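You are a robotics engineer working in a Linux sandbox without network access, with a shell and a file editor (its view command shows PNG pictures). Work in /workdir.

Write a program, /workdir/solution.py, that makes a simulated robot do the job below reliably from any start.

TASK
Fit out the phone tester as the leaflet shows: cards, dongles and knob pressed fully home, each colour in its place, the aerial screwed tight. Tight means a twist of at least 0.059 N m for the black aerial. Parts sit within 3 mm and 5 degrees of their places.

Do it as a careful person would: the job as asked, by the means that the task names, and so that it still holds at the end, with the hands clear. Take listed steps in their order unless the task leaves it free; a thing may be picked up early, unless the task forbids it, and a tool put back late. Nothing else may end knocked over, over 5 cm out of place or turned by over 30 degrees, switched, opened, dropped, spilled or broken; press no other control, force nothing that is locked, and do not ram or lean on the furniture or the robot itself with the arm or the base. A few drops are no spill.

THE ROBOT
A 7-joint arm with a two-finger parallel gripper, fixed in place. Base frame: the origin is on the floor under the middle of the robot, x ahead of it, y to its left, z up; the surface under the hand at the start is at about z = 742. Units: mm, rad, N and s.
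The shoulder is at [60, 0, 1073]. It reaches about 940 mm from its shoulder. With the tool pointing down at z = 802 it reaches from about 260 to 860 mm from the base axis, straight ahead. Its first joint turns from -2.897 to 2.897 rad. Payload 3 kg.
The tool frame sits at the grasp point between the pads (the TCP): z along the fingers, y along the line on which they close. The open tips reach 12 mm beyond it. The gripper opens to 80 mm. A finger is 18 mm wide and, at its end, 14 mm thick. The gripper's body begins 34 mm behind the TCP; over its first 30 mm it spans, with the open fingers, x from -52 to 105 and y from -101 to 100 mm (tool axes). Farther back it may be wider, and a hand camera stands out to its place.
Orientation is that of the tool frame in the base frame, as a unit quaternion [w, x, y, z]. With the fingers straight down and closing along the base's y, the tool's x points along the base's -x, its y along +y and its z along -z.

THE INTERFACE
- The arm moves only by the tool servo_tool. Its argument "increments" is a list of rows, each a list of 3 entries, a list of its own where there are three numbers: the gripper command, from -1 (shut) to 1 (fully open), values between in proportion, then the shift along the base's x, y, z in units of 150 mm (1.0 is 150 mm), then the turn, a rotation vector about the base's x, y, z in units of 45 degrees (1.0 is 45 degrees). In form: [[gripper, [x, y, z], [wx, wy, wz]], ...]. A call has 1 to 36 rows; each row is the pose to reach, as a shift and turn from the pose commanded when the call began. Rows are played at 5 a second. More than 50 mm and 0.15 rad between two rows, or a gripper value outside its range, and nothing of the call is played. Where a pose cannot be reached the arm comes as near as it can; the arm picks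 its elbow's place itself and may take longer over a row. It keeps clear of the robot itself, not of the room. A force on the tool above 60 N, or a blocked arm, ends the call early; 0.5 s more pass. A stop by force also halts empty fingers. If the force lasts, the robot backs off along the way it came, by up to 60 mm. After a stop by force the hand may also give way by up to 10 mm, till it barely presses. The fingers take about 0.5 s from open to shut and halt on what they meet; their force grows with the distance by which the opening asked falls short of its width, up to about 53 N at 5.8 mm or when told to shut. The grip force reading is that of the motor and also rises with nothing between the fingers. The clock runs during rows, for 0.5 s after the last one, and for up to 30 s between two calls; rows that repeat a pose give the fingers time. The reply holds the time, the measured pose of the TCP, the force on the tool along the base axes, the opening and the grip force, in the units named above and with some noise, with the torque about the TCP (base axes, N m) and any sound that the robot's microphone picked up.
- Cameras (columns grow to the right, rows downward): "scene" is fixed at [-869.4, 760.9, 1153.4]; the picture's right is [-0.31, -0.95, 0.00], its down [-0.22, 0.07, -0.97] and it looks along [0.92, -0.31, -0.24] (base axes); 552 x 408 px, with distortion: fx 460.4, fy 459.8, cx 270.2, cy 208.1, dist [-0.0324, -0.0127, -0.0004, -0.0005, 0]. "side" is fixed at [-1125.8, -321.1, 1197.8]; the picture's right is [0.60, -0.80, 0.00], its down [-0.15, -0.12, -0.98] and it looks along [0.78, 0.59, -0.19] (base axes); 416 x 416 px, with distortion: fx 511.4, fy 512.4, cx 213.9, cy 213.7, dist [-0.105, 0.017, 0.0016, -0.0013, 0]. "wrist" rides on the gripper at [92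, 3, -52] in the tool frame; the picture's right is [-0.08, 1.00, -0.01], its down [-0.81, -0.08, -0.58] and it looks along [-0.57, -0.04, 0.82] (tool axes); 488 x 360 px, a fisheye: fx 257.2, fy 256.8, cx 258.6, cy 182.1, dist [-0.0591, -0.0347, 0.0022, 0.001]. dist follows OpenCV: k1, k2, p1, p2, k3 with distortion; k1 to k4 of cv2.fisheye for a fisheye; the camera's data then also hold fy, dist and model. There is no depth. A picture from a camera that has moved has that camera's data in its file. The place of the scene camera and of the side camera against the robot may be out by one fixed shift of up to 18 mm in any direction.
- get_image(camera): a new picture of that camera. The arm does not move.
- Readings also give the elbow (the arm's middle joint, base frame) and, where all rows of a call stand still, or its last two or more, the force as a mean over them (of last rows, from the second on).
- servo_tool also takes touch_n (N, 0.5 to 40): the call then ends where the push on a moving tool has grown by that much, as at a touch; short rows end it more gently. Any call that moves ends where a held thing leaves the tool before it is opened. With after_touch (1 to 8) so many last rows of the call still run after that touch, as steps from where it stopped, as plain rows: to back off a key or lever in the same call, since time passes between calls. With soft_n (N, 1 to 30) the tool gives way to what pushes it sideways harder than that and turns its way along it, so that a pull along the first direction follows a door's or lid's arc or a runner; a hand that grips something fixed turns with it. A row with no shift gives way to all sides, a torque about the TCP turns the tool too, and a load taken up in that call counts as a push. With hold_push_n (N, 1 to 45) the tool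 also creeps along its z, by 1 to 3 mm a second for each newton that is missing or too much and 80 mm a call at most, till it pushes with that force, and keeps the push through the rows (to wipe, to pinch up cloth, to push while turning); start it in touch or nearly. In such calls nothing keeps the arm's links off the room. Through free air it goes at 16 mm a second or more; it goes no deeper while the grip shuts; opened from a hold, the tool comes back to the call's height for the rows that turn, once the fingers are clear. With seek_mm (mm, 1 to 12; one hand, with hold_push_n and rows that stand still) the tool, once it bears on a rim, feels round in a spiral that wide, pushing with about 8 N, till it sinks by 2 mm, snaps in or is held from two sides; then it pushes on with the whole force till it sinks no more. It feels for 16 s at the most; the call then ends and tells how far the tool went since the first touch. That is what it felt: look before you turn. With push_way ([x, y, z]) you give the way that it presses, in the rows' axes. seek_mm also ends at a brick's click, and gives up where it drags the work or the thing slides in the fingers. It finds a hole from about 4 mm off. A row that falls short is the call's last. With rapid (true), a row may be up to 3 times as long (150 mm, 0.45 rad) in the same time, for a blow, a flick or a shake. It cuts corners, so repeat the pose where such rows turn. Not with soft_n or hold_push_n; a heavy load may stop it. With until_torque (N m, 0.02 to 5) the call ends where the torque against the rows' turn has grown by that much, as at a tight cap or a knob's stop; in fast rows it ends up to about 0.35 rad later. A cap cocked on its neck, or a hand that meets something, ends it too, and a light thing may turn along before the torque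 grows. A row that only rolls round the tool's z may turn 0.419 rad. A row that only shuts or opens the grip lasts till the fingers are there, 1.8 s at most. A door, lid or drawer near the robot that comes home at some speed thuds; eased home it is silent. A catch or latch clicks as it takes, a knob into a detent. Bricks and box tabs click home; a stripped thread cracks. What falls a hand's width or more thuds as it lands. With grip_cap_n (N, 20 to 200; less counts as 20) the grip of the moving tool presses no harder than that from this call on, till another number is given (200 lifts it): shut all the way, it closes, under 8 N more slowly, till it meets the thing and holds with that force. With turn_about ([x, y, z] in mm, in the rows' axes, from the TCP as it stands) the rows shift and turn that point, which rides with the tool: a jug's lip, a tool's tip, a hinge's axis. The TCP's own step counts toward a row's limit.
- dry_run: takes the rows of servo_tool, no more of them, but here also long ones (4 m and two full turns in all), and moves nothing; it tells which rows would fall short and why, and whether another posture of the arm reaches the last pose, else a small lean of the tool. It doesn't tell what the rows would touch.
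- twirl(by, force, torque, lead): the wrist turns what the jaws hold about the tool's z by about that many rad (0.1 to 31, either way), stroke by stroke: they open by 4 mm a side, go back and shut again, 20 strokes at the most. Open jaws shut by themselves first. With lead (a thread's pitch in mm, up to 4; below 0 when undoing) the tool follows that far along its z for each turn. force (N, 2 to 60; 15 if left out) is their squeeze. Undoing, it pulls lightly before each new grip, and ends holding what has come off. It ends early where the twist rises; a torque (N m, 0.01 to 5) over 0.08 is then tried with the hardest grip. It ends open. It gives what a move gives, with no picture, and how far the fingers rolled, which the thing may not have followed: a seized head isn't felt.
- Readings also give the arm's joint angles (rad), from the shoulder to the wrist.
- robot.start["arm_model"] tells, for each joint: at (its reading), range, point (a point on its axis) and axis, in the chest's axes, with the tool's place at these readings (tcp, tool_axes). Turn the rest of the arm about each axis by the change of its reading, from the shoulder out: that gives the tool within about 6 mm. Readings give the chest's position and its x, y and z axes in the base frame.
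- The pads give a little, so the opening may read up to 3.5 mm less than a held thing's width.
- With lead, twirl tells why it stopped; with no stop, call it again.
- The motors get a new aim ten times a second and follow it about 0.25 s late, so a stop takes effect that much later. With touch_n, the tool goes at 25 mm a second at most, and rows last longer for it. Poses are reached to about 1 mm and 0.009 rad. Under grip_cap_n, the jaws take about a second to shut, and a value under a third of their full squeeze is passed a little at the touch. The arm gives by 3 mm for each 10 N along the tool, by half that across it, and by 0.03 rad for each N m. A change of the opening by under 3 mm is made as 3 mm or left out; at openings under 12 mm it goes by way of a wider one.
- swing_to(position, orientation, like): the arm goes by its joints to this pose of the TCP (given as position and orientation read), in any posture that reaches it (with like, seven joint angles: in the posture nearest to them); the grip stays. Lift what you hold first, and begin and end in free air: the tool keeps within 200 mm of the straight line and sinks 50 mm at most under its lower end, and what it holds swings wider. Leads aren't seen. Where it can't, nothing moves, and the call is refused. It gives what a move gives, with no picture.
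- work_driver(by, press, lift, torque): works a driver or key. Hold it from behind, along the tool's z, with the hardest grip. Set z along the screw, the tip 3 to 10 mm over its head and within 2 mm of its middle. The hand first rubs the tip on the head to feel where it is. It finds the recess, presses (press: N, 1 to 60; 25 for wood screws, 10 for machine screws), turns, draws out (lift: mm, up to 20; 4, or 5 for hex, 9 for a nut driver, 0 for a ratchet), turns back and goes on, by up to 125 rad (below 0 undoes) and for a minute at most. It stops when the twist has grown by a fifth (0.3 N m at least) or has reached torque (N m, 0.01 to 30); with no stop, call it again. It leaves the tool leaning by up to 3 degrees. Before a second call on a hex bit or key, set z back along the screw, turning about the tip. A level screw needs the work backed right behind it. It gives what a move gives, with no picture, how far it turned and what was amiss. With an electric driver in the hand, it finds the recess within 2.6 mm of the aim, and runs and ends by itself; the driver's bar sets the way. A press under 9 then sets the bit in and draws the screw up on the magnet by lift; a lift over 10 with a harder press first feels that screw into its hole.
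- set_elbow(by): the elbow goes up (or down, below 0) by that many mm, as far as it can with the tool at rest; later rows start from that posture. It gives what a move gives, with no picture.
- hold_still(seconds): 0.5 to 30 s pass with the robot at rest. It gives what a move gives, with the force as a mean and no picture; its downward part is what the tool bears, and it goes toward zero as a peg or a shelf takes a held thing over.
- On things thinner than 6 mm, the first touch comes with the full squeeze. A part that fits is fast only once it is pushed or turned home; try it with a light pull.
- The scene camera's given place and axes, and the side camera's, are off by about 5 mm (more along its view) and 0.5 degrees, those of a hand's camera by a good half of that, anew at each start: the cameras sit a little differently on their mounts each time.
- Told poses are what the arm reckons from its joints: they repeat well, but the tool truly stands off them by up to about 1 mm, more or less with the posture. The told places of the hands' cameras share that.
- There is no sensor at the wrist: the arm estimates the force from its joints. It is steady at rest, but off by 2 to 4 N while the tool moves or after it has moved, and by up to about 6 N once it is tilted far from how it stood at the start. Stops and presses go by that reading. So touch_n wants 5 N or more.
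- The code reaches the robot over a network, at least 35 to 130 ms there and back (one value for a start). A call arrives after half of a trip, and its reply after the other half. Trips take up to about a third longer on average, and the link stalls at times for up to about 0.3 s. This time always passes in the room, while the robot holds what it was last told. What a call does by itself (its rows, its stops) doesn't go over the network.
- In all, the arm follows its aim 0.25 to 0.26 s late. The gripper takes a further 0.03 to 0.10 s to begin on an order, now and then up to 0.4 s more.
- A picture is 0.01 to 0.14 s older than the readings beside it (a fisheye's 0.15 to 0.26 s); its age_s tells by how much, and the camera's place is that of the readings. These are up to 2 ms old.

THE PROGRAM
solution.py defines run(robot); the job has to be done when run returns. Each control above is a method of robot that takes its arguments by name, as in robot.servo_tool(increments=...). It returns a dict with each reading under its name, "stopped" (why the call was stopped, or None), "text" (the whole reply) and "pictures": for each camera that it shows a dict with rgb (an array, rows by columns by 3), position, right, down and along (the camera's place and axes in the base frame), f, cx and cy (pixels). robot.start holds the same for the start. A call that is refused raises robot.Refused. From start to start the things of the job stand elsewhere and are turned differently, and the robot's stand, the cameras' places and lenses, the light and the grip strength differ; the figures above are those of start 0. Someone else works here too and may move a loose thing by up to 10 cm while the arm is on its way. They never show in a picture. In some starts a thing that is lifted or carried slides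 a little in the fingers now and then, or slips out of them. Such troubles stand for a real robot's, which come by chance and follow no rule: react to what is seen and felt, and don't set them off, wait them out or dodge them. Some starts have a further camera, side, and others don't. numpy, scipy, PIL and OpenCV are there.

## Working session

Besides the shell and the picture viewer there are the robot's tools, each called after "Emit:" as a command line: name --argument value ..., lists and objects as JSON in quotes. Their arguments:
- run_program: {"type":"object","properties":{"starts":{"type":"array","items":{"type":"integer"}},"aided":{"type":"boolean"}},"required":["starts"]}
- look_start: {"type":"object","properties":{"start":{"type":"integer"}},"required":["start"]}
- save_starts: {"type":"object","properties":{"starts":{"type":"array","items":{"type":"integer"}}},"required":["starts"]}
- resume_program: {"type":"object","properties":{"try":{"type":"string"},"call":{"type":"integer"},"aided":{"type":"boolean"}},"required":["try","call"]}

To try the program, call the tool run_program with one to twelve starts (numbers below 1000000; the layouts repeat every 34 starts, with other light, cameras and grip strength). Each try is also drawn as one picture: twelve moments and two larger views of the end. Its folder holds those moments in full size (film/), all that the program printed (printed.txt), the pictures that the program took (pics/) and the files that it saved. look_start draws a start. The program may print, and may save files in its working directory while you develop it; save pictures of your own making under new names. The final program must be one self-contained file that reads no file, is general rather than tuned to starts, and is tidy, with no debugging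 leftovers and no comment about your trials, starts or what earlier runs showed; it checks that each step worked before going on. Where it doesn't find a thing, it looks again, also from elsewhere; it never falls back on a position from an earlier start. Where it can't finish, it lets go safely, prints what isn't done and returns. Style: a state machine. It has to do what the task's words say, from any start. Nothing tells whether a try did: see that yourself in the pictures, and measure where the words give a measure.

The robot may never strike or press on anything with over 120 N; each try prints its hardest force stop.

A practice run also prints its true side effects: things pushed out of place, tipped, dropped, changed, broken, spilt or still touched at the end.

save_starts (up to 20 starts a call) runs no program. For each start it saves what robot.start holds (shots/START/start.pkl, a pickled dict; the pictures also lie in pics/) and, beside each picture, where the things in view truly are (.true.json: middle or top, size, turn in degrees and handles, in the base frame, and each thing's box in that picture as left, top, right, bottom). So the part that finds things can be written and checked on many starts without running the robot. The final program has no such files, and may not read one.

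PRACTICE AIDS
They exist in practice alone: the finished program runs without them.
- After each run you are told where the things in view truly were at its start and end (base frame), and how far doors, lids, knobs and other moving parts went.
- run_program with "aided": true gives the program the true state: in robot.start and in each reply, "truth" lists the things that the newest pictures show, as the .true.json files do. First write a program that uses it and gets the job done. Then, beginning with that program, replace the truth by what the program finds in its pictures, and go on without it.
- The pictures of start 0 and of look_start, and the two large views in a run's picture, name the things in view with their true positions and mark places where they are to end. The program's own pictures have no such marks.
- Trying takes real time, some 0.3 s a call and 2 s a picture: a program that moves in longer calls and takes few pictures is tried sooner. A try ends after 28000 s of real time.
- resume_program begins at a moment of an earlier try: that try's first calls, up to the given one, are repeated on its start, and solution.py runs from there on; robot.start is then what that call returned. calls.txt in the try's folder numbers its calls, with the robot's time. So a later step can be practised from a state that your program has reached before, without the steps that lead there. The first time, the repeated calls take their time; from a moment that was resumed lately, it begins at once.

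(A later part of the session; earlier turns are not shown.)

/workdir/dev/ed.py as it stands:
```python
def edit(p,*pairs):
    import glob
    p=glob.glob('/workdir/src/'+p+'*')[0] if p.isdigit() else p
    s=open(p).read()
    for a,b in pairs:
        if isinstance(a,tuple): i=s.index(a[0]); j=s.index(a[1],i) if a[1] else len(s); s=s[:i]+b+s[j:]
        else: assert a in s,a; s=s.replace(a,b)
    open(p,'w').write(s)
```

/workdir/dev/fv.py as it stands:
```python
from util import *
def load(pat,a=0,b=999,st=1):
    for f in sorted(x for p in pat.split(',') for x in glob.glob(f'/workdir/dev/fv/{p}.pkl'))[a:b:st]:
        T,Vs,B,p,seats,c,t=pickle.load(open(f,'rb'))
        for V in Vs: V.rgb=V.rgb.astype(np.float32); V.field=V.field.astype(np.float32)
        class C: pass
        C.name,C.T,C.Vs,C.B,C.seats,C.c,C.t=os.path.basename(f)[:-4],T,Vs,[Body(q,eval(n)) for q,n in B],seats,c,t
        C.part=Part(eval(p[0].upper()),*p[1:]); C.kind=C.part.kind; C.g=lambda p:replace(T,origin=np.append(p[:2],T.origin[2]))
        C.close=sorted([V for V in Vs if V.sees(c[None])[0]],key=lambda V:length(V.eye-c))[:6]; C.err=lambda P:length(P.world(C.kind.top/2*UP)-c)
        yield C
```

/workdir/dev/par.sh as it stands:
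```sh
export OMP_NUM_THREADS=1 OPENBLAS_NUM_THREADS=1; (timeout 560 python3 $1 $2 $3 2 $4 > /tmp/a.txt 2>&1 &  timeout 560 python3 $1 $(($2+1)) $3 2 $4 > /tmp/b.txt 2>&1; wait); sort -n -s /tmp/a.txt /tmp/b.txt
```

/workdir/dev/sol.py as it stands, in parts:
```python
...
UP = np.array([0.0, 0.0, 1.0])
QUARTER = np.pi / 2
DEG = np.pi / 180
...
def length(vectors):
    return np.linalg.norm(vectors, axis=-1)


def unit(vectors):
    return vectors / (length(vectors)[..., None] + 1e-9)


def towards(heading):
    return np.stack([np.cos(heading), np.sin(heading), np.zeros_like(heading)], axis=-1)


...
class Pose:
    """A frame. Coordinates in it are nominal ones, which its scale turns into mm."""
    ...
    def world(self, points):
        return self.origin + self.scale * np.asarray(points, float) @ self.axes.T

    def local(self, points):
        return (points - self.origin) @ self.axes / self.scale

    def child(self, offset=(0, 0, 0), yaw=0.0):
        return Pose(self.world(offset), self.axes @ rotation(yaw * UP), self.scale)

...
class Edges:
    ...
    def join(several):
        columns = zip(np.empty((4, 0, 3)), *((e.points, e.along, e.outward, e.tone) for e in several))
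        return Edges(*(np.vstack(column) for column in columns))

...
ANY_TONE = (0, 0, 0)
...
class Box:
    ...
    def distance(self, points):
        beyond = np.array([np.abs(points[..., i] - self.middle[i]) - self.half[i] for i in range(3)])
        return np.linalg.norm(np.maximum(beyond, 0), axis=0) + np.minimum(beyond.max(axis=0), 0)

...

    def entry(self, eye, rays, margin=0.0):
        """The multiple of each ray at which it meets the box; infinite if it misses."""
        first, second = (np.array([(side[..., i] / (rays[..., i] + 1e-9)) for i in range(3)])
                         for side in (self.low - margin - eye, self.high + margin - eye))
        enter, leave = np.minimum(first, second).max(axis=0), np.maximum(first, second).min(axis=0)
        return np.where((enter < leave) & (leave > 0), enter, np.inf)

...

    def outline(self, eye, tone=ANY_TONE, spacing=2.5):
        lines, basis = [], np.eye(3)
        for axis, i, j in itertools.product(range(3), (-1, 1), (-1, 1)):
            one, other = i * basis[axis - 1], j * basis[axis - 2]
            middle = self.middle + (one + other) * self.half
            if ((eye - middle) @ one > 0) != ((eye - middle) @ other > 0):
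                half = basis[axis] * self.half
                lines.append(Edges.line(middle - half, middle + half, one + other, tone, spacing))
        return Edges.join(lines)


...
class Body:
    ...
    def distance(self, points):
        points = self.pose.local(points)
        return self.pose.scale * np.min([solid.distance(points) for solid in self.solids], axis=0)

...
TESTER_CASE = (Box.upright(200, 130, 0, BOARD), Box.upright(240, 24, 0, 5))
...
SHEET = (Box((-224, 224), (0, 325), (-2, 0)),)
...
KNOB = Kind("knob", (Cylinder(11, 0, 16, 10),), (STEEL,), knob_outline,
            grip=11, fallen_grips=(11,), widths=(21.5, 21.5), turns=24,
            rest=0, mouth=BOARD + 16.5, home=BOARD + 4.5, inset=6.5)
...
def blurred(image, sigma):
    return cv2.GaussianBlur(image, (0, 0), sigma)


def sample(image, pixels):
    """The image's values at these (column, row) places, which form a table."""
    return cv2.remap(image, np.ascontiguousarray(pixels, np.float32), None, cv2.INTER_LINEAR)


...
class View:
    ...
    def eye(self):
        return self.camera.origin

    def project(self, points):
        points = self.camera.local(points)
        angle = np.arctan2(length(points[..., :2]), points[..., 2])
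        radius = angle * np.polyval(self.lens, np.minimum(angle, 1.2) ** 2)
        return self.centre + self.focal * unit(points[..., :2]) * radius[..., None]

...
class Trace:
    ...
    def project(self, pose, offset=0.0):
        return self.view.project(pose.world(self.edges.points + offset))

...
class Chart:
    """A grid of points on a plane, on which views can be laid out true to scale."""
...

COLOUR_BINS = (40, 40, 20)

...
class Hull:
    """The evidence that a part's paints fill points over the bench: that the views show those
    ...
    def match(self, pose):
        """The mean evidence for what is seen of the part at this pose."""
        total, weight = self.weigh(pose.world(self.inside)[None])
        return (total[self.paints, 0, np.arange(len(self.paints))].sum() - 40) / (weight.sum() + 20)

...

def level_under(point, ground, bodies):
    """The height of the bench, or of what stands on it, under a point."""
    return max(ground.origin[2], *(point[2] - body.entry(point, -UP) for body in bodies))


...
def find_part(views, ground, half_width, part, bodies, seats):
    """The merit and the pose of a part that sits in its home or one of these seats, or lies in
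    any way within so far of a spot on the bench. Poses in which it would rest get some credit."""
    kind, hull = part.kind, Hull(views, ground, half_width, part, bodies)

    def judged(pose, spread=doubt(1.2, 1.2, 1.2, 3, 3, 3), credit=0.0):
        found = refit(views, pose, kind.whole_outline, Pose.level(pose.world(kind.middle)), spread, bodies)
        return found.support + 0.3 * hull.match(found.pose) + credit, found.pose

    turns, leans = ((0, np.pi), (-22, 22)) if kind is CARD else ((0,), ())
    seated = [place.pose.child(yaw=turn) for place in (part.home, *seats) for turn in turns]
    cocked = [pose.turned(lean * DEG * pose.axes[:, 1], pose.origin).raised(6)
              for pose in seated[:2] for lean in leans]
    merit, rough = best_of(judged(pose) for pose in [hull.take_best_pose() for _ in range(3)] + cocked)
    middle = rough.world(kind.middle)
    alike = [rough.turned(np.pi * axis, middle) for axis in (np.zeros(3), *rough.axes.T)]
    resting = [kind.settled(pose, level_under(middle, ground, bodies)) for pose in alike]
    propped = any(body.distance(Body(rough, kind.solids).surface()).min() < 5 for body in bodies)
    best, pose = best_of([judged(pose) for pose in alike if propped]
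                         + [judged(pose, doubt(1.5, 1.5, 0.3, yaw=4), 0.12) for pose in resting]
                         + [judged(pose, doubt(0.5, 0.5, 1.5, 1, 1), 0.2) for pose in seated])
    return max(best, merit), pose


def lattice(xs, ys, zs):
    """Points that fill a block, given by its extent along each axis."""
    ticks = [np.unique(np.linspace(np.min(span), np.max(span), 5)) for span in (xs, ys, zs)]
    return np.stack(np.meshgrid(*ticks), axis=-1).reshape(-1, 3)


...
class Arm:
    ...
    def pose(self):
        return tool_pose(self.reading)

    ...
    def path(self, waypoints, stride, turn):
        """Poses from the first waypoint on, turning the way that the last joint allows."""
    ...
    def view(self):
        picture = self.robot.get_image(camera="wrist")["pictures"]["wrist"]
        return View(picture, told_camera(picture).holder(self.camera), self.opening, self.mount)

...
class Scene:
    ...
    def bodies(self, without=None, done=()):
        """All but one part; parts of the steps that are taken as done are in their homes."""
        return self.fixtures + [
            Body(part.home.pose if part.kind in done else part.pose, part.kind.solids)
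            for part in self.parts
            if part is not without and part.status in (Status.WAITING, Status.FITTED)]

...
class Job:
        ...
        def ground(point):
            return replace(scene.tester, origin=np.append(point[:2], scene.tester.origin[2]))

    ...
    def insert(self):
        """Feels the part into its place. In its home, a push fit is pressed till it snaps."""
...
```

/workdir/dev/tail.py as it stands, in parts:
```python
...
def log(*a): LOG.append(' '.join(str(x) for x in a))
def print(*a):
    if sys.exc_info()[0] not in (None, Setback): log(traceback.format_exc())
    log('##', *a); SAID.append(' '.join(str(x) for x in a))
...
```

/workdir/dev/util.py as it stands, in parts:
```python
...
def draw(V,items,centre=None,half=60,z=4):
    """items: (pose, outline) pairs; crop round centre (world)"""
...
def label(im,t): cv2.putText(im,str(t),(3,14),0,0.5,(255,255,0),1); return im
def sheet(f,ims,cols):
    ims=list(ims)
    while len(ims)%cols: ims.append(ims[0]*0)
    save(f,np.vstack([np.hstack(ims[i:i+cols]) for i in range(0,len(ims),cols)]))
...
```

```bash
cd /workdir/dev; cat > t40.py <<'E'
from fv import *
ims=[]
for C in load(sys.argv[1]):
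    print(C.name,C.T.local(C.c),C.t['tilt'],np.round(C.part.paints[0]),[length(C.c-s.pose.world(C.kind.top/2*UP)).round() for s in [C.part.home]+C.seats]); r=[label(draw(V,[],C.c,40,2),C.name[4:]) for V in C.close[:4]]; ims+=r+[r[0]*0]*(4-len(r))
sheet('/workdir/v/a.png',ims,8)
E
python3 t40.py '025_10_371*,025_26_444*,025_31_541*,025_27_711*,025_27_769*,025_29_68*,025_26_131*,025_30_503*,025_6_118*,025_27_485*,025_10_286*,021_22_*orange*'
```

```text
021_22_299_orange-dongle [137.91 -22.44  17.66] 114 [190.  99.  26.] [np.float64(121.0), np.float64(78.0), np.float64(40.0), np.float64(45.0), np.float64(86.0)]
025_10_286_knob [ 105.21 -119.66   11.91] 90 [147. 146. 148.] [np.float64(96.0)]
025_10_371_knob [ 73.29 -29.71  40.68] 0 [147. 146. 148.] [np.float64(2.0)]
025_26_131_yellow-dongle [157.11 -96.2   13.85] 62 [205. 158.  34.] [np.float64(229.0), np.float64(37.0), np.float64(61.0), np.float64(99.0), np.float64(140.0)]
025_26_444_knob [ 73.84 -30.48  39.4 ] 0 [130. 116. 112.] [np.float64(1.0)]
025_27_485_yellow-dongle [ 44.75 -28.83  38.86] 66 [228. 183.  55.] [np.float64(124.0), np.float64(148.0), np.float64(135.0), np.float64(138.0), np.float64(156.0)]
025_27_711_white-dongle [ 51.85 -91.92   5.56] 90 [232. 216. 202.] [np.float64(95.0), np.float64(130.0), np.float64(139.0), np.float64(162.0), np.float64(194.0)]
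025_27_769_orange-dongle [175.99 -35.49  32.98] 16 [229. 117.  56.] [np.float64(148.0), np.float64(54.0), np.float64(8.0), np.float64(40.0), np.float64(87.0)]
025_29_68_black-card [-191.    -88.93   32.45] 52 [73. 73. 78.] [np.float64(219.0), np.float64(4.0), np.float64(45.0), np.float64(91.0), np.float64(136.0)]
025_30_503_orange-dongle [204.18  -3.44  15.89] 116 [215. 110.  58.] [np.float64(259.0), np.float64(95.0), np.float64(54.0), np.float64(37.0), np.float64(67.0)]
025_31_541_knob [ 74.28 -30.33  39.64] 0 [140. 138. 138.] [np.float64(1.0)]
025_6_118_yellow-dongle [ 84.79 -92.14   5.34] 90 [219. 178.  43.] [np.float64(180.0), np.float64(97.0), np.float64(109.0), np.float64(137.0), np.float64(174.0)]
```

View /workdir/v/a.png

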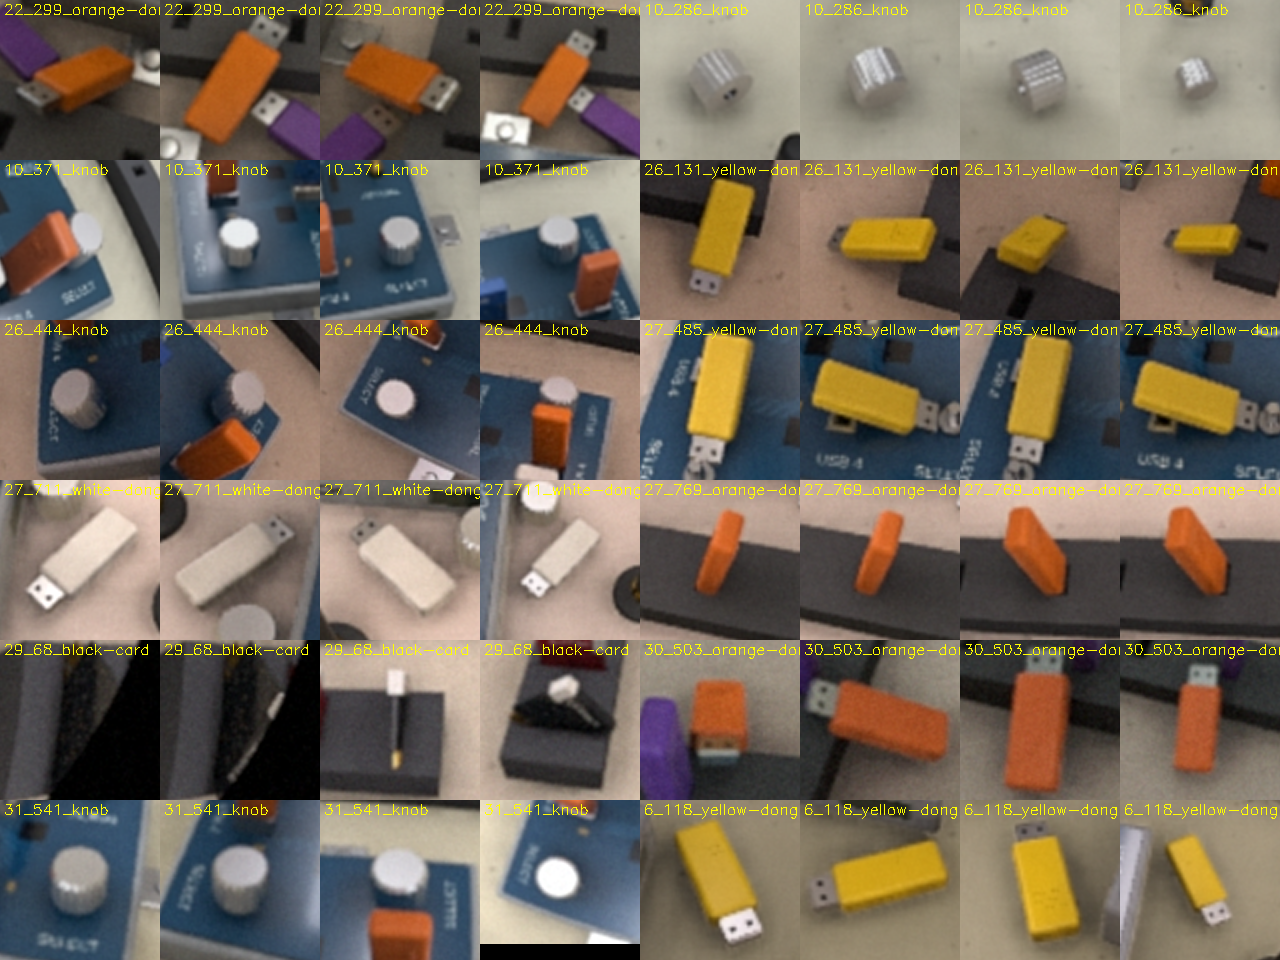

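```bash
cd /workdir/dev; cp ../src/40_finders.py /workdir/dev/40_finders.v3.txt; cat > /tmp/e.py <<'E'
from ed import edit
edit('10',('''    def entry(self, eye, rays, margin=0.0):
        """The multiple''','''    def facets(self, spacing):
        """Small patches of the faces: their middles, and their normals scaled by their areas."""
        counts = np.ceil(2 * self.half / spacing).astype(int)
        cell = 2 * self.half / counts
        for index, axis, side in itertools.product(np.ndindex(*counts), range(3), (-1, 1)):
            if not 0 <= index[axis] + side < counts[axis]:
                normal = side * np.eye(3)[axis]
                yield self.low + cell * (index + (normal + 1) / 2), normal * cell.prod() / cell[axis]

    def entry(self, eye, rays, margin=0.0):
        """The multiple'''),
('''    def outline(self, eye, tone=ANY_TONE, spacing=2.5):
        lines = []
        for (radius''','''    def facets(self, spacing):
        count = int(2 * self.half[2] / spacing) + 1
        for radius, height in np.linspace(*self.ends, 2 * count + 1)[1::2]:
            for way in towards(np.arange(0, 360, 45) * DEG):
                yield radius * way + height * UP, way * radius * QUARTER * self.half[2] / count

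    def outline(self, eye, tone=ANY_TONE, spacing=2.5):
        lines = []
        for (radius'''))
edit('40',(("COLOUR_BINS = ","def level_under"),'''COLOUR_BINS = (36, 36, 20)


def colour_bins(rgb):
    """Sorts colours by their redness, blueness and brightness, most finely near grey."""
    red, green, blue = np.moveaxis(np.log(rgb + 20), -1, 0)
    hues = [6 * np.arcsinh(5 * (other - green)) + 18 for other in (red, blue)]
    return np.ravel_multi_index(np.int32([*hues, 2.5 * (red + green + blue) - 23]), COLOUR_BINS, mode="clip")


def colour_odds(bins):
    """The logarithm of how common each colour is among these."""
    counts = np.bincount(bins, minlength=np.prod(COLOUR_BINS)).reshape(COLOUR_BINS)
    return np.log(gaussian_filter(counts / len(bins), 0.6).ravel() + 2e-4)


def paint_odds(colour):
    """The colour odds of a paint, in any shade and with some sheen and grain."""
    draws = np.random.default_rng(0)
    shade, sheen = draws.uniform(0.45, 1.35, (4000, 1)), 50 * draws.uniform(size=(4000, 1)) ** 3 - 6
    grain = draws.normal(0, 1.5 + 0.01 * np.max(colour) + 0.04 * np.ptp(colour), (4000, 3))
    return colour_odds(colour_bins(np.clip(colour * shade + sheen + grain, 0, 255)))


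class Evidence:
    """For each paint of a part, how much likelier each pixel of a view is to show that paint
    than what is known to lie behind it."""

    def __init__(self, view, ground, paints, bodies):
        rays, bins = view.rays(), colour_bins(blurred(view.rgb, 0.6))
        depths = np.array([(ground.origin[2] - view.eye[2]) / np.minimum(rays[..., 2], -0.01)]
                          + [body.entry(view.eye, rays) for body in bodies])
        free = (view.field > 0) & np.isinf(view.hand.entry(view.eye, rays, 1.5))
        behind, usual, overall = depths.argmin(axis=0), np.zeros(bins.shape), colour_odds(bins[free])
        for thing in np.unique(behind[free]):
            shown = free & (behind == thing)
            odds = colour_odds(bins[shown])
            if thing and bodies[thing - 1].solids not in (SHEET, TESTER_CASE):
                # The part may cover much of a small thing, so only its main colour counts.
                odds = np.minimum(odds, np.maximum(paint_odds(np.median(view.rgb[shown], axis=0)), overall) + 1)
            usual[shown] = odds[bins[shown]]
        images = np.float32([np.clip(paint_odds(paint)[bins] - usual, -2.5, 1.5) for paint in paints])
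        broad = blurred(np.where(free, images[0], -1), 25 * view.focal[0] / length(view.eye - ground.origin))
        self.view, self.depth = view, np.float32(depths.min(axis=0) * free)
        self.images = np.vstack(images - 1.5 * np.maximum(broad + 0.5, 0))

    def locate(self, points):
        """The column, row and distance at which the view has these points."""
        return np.concatenate([self.view.project(points), length(points - self.view.eye)[..., None]], axis=-1,
                              dtype=np.float32)

    def at(self, spots, paints):
        """The evidence at a table of located points; none where they are hidden."""
        pixels = spots[..., :2].copy()
        seen = spots[..., 2] < sample(self.depth, pixels) + 2
        pixels[..., 1] += paints * len(self.depth)
        return np.where(seen, sample(self.images, pixels), -0.3)


class Match:
    """Finds the poses in which a part covers most of the evidence for it."""

    def __init__(self, views, ground, half_width, part, bodies):
        self.kind, self.size, self.draws = part.kind, ground.scale, np.random.default_rng(0)
        self.evidence = [Evidence(view, ground, part.paints, bodies) for view in views]
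        solids = self.kind.solids
        facets = [(point - self.kind.middle, normal, paint) for paint, solid in enumerate(solids)
                  for point, normal in solid.facets(6.5)
                  if all(other.distance(point + unit(normal)) > 0 for other in solids if other is not solid)]
        self.points, self.normals, self.paints = (np.float32(column) for column in zip(*facets))
        self.normals *= 4 / length(self.normals).sum() / len(views)
        cell = 2 + half_width / 150
        floor = Chart(replace(ground, scale=1.0), half_width, half_width, cell).points
        self.cells = np.array([floor + height * UP for height in np.arange(1, 110, cell)])
        block = np.array([sum(some.at(some.locate(layer), 0) for some in self.evidence) for layer in self.cells])
        self.promise = gaussian_filter(block, 3 / cell) - gaussian_filter(block, 14 / cell) / 2
        for sheet in (body for body in bodies if body.solids is SHEET):
            self.promise[sheet.pose.local(self.cells)[..., 2] < 3] = -np.inf

    def scores(self, middles, axes):
        """The evidence that the part covers at each of these poses, over its mean area."""
        ways, total = self.size * axes.transpose(0, 2, 1), 0.0
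        for some in self.evidence:
            middle = some.locate(middles[:, None])
            spots = middle + self.points @ ((some.locate(middles[:, None] + ways) - middle))
            facing = np.float32(ways @ unit(some.view.eye - middles)[..., None])[..., 0] @ self.normals.T
            total = total + (np.maximum(facing, 0) * some.at(spots, self.paints)).sum(axis=1)
        return total

    def score(self, pose):
        return self.scores(pose.world(self.kind.middle)[None], pose.axes[None])[0]

    def take_best_pose(self):
        """Breeds the best pose round the most promising spot, and rules that spot out."""
        spot, draws, count = self.cells.reshape(-1, 3)[self.promise.argmax()], self.draws, 2000
        middles = spot + draws.normal(0, 0.15 * self.kind.top, (4 * count, 3))
        turns = Rotation.from_quat(draws.normal(size=(4 * count, 4)))
        for shake, keep in zip(np.geomspace(5, 0.3, 12), np.geomspace(300, 15, 12).astype(int)):
            best = np.argsort(-self.scores(middles, turns.as_matrix()))[:keep]
            pose = Pose(middles[best[0]], turns[best[0]].as_matrix(), self.size)
            parents, flips = draws.choice(best, count), np.eye(12, 3)[draws.integers(12, size=count)] * np.pi
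            middles = middles[parents] + draws.normal(0, shake, (count, 3))
            turns = (turns[parents] * Rotation.from_rotvec(flips)
                     * Rotation.from_rotvec(draws.normal(0, shake / 15, (count, 3))))
        self.promise[np.minimum(length(self.cells - spot), length(self.cells - pose.origin)) < 30] = -np.inf
        return pose.child(-self.kind.middle)


'''),("kind, hull = part.kind, Hull(","kind, match = part.kind, Match("),("hull.take_best_pose() for _ in range(3)","match.take_best_pose() for _ in range(3)"),
("        return found.support + 0.3 * hull.match(found.pose) + credit, found.pose","        NOTE.append((found.support, match.score(found.pose), credit, found.pose, match.score(pose), pose))\n        return found.support + 0.3 * match.score(found.pose) + credit, found.pose"),
("def lattice(","NOTE = []\ndef lattice("))
E
python3 -c "import sys; sys.path.insert(0,'.'); exec(open('/tmp/e.py').read())"; ./build.sh dev/tail.py
cat > t41.py <<'E'
from fv import *
import sol
for C in load(sys.argv[4],*map(int,sys.argv[1:4])):
    if C.kind is KNOB: continue
    o=[]; t0=time.time(); keep=[]
    for vs,g,hw in [(C.Vs[:3],C.part.pose.origin,160),(C.close,C.c,65)]:
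        sol.NOTE.clear(); m,P=find_part(vs,C.g(g),hw,C.part,C.B,C.seats); N=sol.NOTE
        dt=abs(min(P.tilt,np.pi-P.tilt)/DEG-min(C.t["tilt"],180-C.t["tilt"])); keep.append([(s,h,cr,C.err(Q),Q.tilt/DEG-C.t['tilt'],h0,C.err(Q0)) for s,h,cr,Q,h0,Q0 in N])
        o.append('!'*int(C.err(P)>3 or dt>5)+'e%.0f d%.0f m%.2f '%(C.err(P),dt,m)+' '.join('%.0f:%.1f,%.1f'%(C.err(n[5]),n[4],n[0]) for n in N[:3]))
    pickle.dump(keep,open(f'/tmp/fv_{C.name}.pkl','wb'))
    if os.environ.get('ALL') or '!' in ''.join(o): print(C.name[1:],C.t['tilt'],' | '.join(o),round(time.time()-t0),flush=True)
E
export HARD='025_27_711*,025_27_769*,025_29_68*,025_26_131*,025_30_503*,025_6_118*,025_27_485*,021_22_*dongle,021_4_*black*,024_16_*green*'; echo "$HARD" > hard.txt; set -f; ALL=1 bash -f par.sh t41.py 0 99 "$HARD"
```

```text
21_22_174_yellow-dongle 0 e2 d1 m1.27 1:0.6,0.9 109:0.2,0.3 228:0.3,0.7 | e1 d0 m1.21 1:0.5,0.9 104:-0.0,0.4 92:0.0,0.5 9
21_22_267_white-dongle 90 e1 d0 m1.23 2:1.1,0.8 141:0.0,0.4 104:-0.7,0.2 | e1 d0 m1.03 2:0.8,0.7 95:-0.2,0.3 70:-0.2,0.0 8
21_4_67_black-card 25 e0 d0 m0.69 73:-0.1,0.6 149:-0.2,0.5 48:-0.1,0.5 | e1 d0 m0.74 28:-0.2,0.4 79:-0.0,0.3 82:-0.0,0.5 17
21_22_234_purple-dongle 90 e1 d0 m1.53 1:1.9,0.9 2:1.9,0.9 152:-0.1,0.5 | e1 d0 m1.42 1:1.8,0.8 0:1.9,0.8 75:-0.2,0.0 10
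21_22_299_orange-dongle 114 !e10 d0 m1.23 3:1.6,0.7 130:-0.1,0.3 175:-0.1,0.1 | !e10 d0 m1.10 3:1.5,0.6 3:1.5,0.6 73:-0.1,0.5 10
24_16_176_green-card 17 e2 d0 m0.81 4:0.1,0.8 140:-0.1,0.1 191:-0.1,0.2 | e2 d1 m0.73 5:0.0,0.7 67:-0.1,0.0 96:-0.1,0.0 18
24_16_130_green-card 40 e2 d0 m0.98 3:0.7,0.8 2:0.7,0.8 115:-0.1,0.1 | e1 d0 m0.94 2:0.5,0.8 23:0.1,0.4 91:-0.1,0.1 18
25_27_485_yellow-dongle 66 e1 d1 m1.26 2:1.2,0.9 72:-0.0,0.3 149:-0.1,0.1 | e1 d0 m1.13 2:0.9,0.9 64:-0.0,0.7 101:-0.1,0.0 9
25_27_769_orange-dongle 16 e2 d0 m1.22 2:0.9,1.0 105:-0.0,0.7 214:-0.1,0.0 | e2 d0 m1.11 2:0.7,1.0 103:-0.1,0.3 69:-0.1,0.2 10
25_30_503_orange-dongle 116 e1 d2 m1.24 3:1.4,0.8 132:-0.2,0.2 114:-0.2,0.3 | e1 d1 m1.25 2:1.3,0.9 9:0.9,0.6 83:-0.2,0.2 9
25_26_131_yellow-dongle 62 e0 d1 m1.24 1:1.2,0.9 192:0.6,0.4 191:0.6,0.3 | e0 d1 m1.23 1:1.2,0.8 106:-0.2,0.3 145:-0.2,0.3 10
25_27_711_white-dongle 90 e1 d0 m1.05 5:0.6,0.7 151:-0.2,0.6 7:0.5,0.8 | e2 d0 m0.62 2:0.2,0.6 81:-0.1,0.1 51:-0.1,0.2 9
25_29_68_black-card 52 !e7 d50 m0.41 176:-0.0,0.3 139:-0.1,0.1 154:-0.1,0.3 | !e58 d6 m0.57 73:-0.1,0.2 68:-0.1,0.3 61:-0.1,0.4 13
25_6_118_yellow-dongle 90 e2 d0 m1.47 2:1.7,0.8 103:-0.1,0.0 144:-0.1,0.0 | e2 d0 m1.30 1:1.7,0.7 105:-0.1,0.1 84:-0.0,0.3 8
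```

```bash
cd /workdir; wc -l src/*.py; ls dev
```

```text
   29 src/00_head.py
  265 src/10_geometry.py
  166 src/20_models.py
  272 src/30_vision.py
  323 src/40_finders.py
  186 src/50_arm.py
  340 src/60_plan.py
  408 src/70_job.py
 1989 total
40_finders.v3.txt
base.py
build.sh
cal20.pkl
cal22.pkl
cal3.pkl
cal8.pkl
cam.py
cases.pkl
cases.py
cases_old.pkl
dims.py
ed.py
exp.py
exp2.py
exp3.py
fb.py
fcol.py
fit0.py
fv
fv.py
hard.txt
kb.py
mkexp.py
par.sh
sheet.py
sim.py
sol.py
story.py
t1.py
t10.py
t11.py
t12.py
t13.py
t14.py
t15.py
t16.py
t16b.py
t17.py
t18.py
t19.py
t2.py
t20.py
t21.py
t22.py
t23.py
t24.py
t25.py
t26.py
t27.py
t28.py
t29.py
t3.py
t30.py
t31.py
t32.py
t33.py
t34.py
t35.py
t36.py
t37.py
t38.py
t39.py
t4.py
t40.py
t41.py
t5.py
t6.py
t7.py
t8.py
t9.py
tail.py
util.py
```

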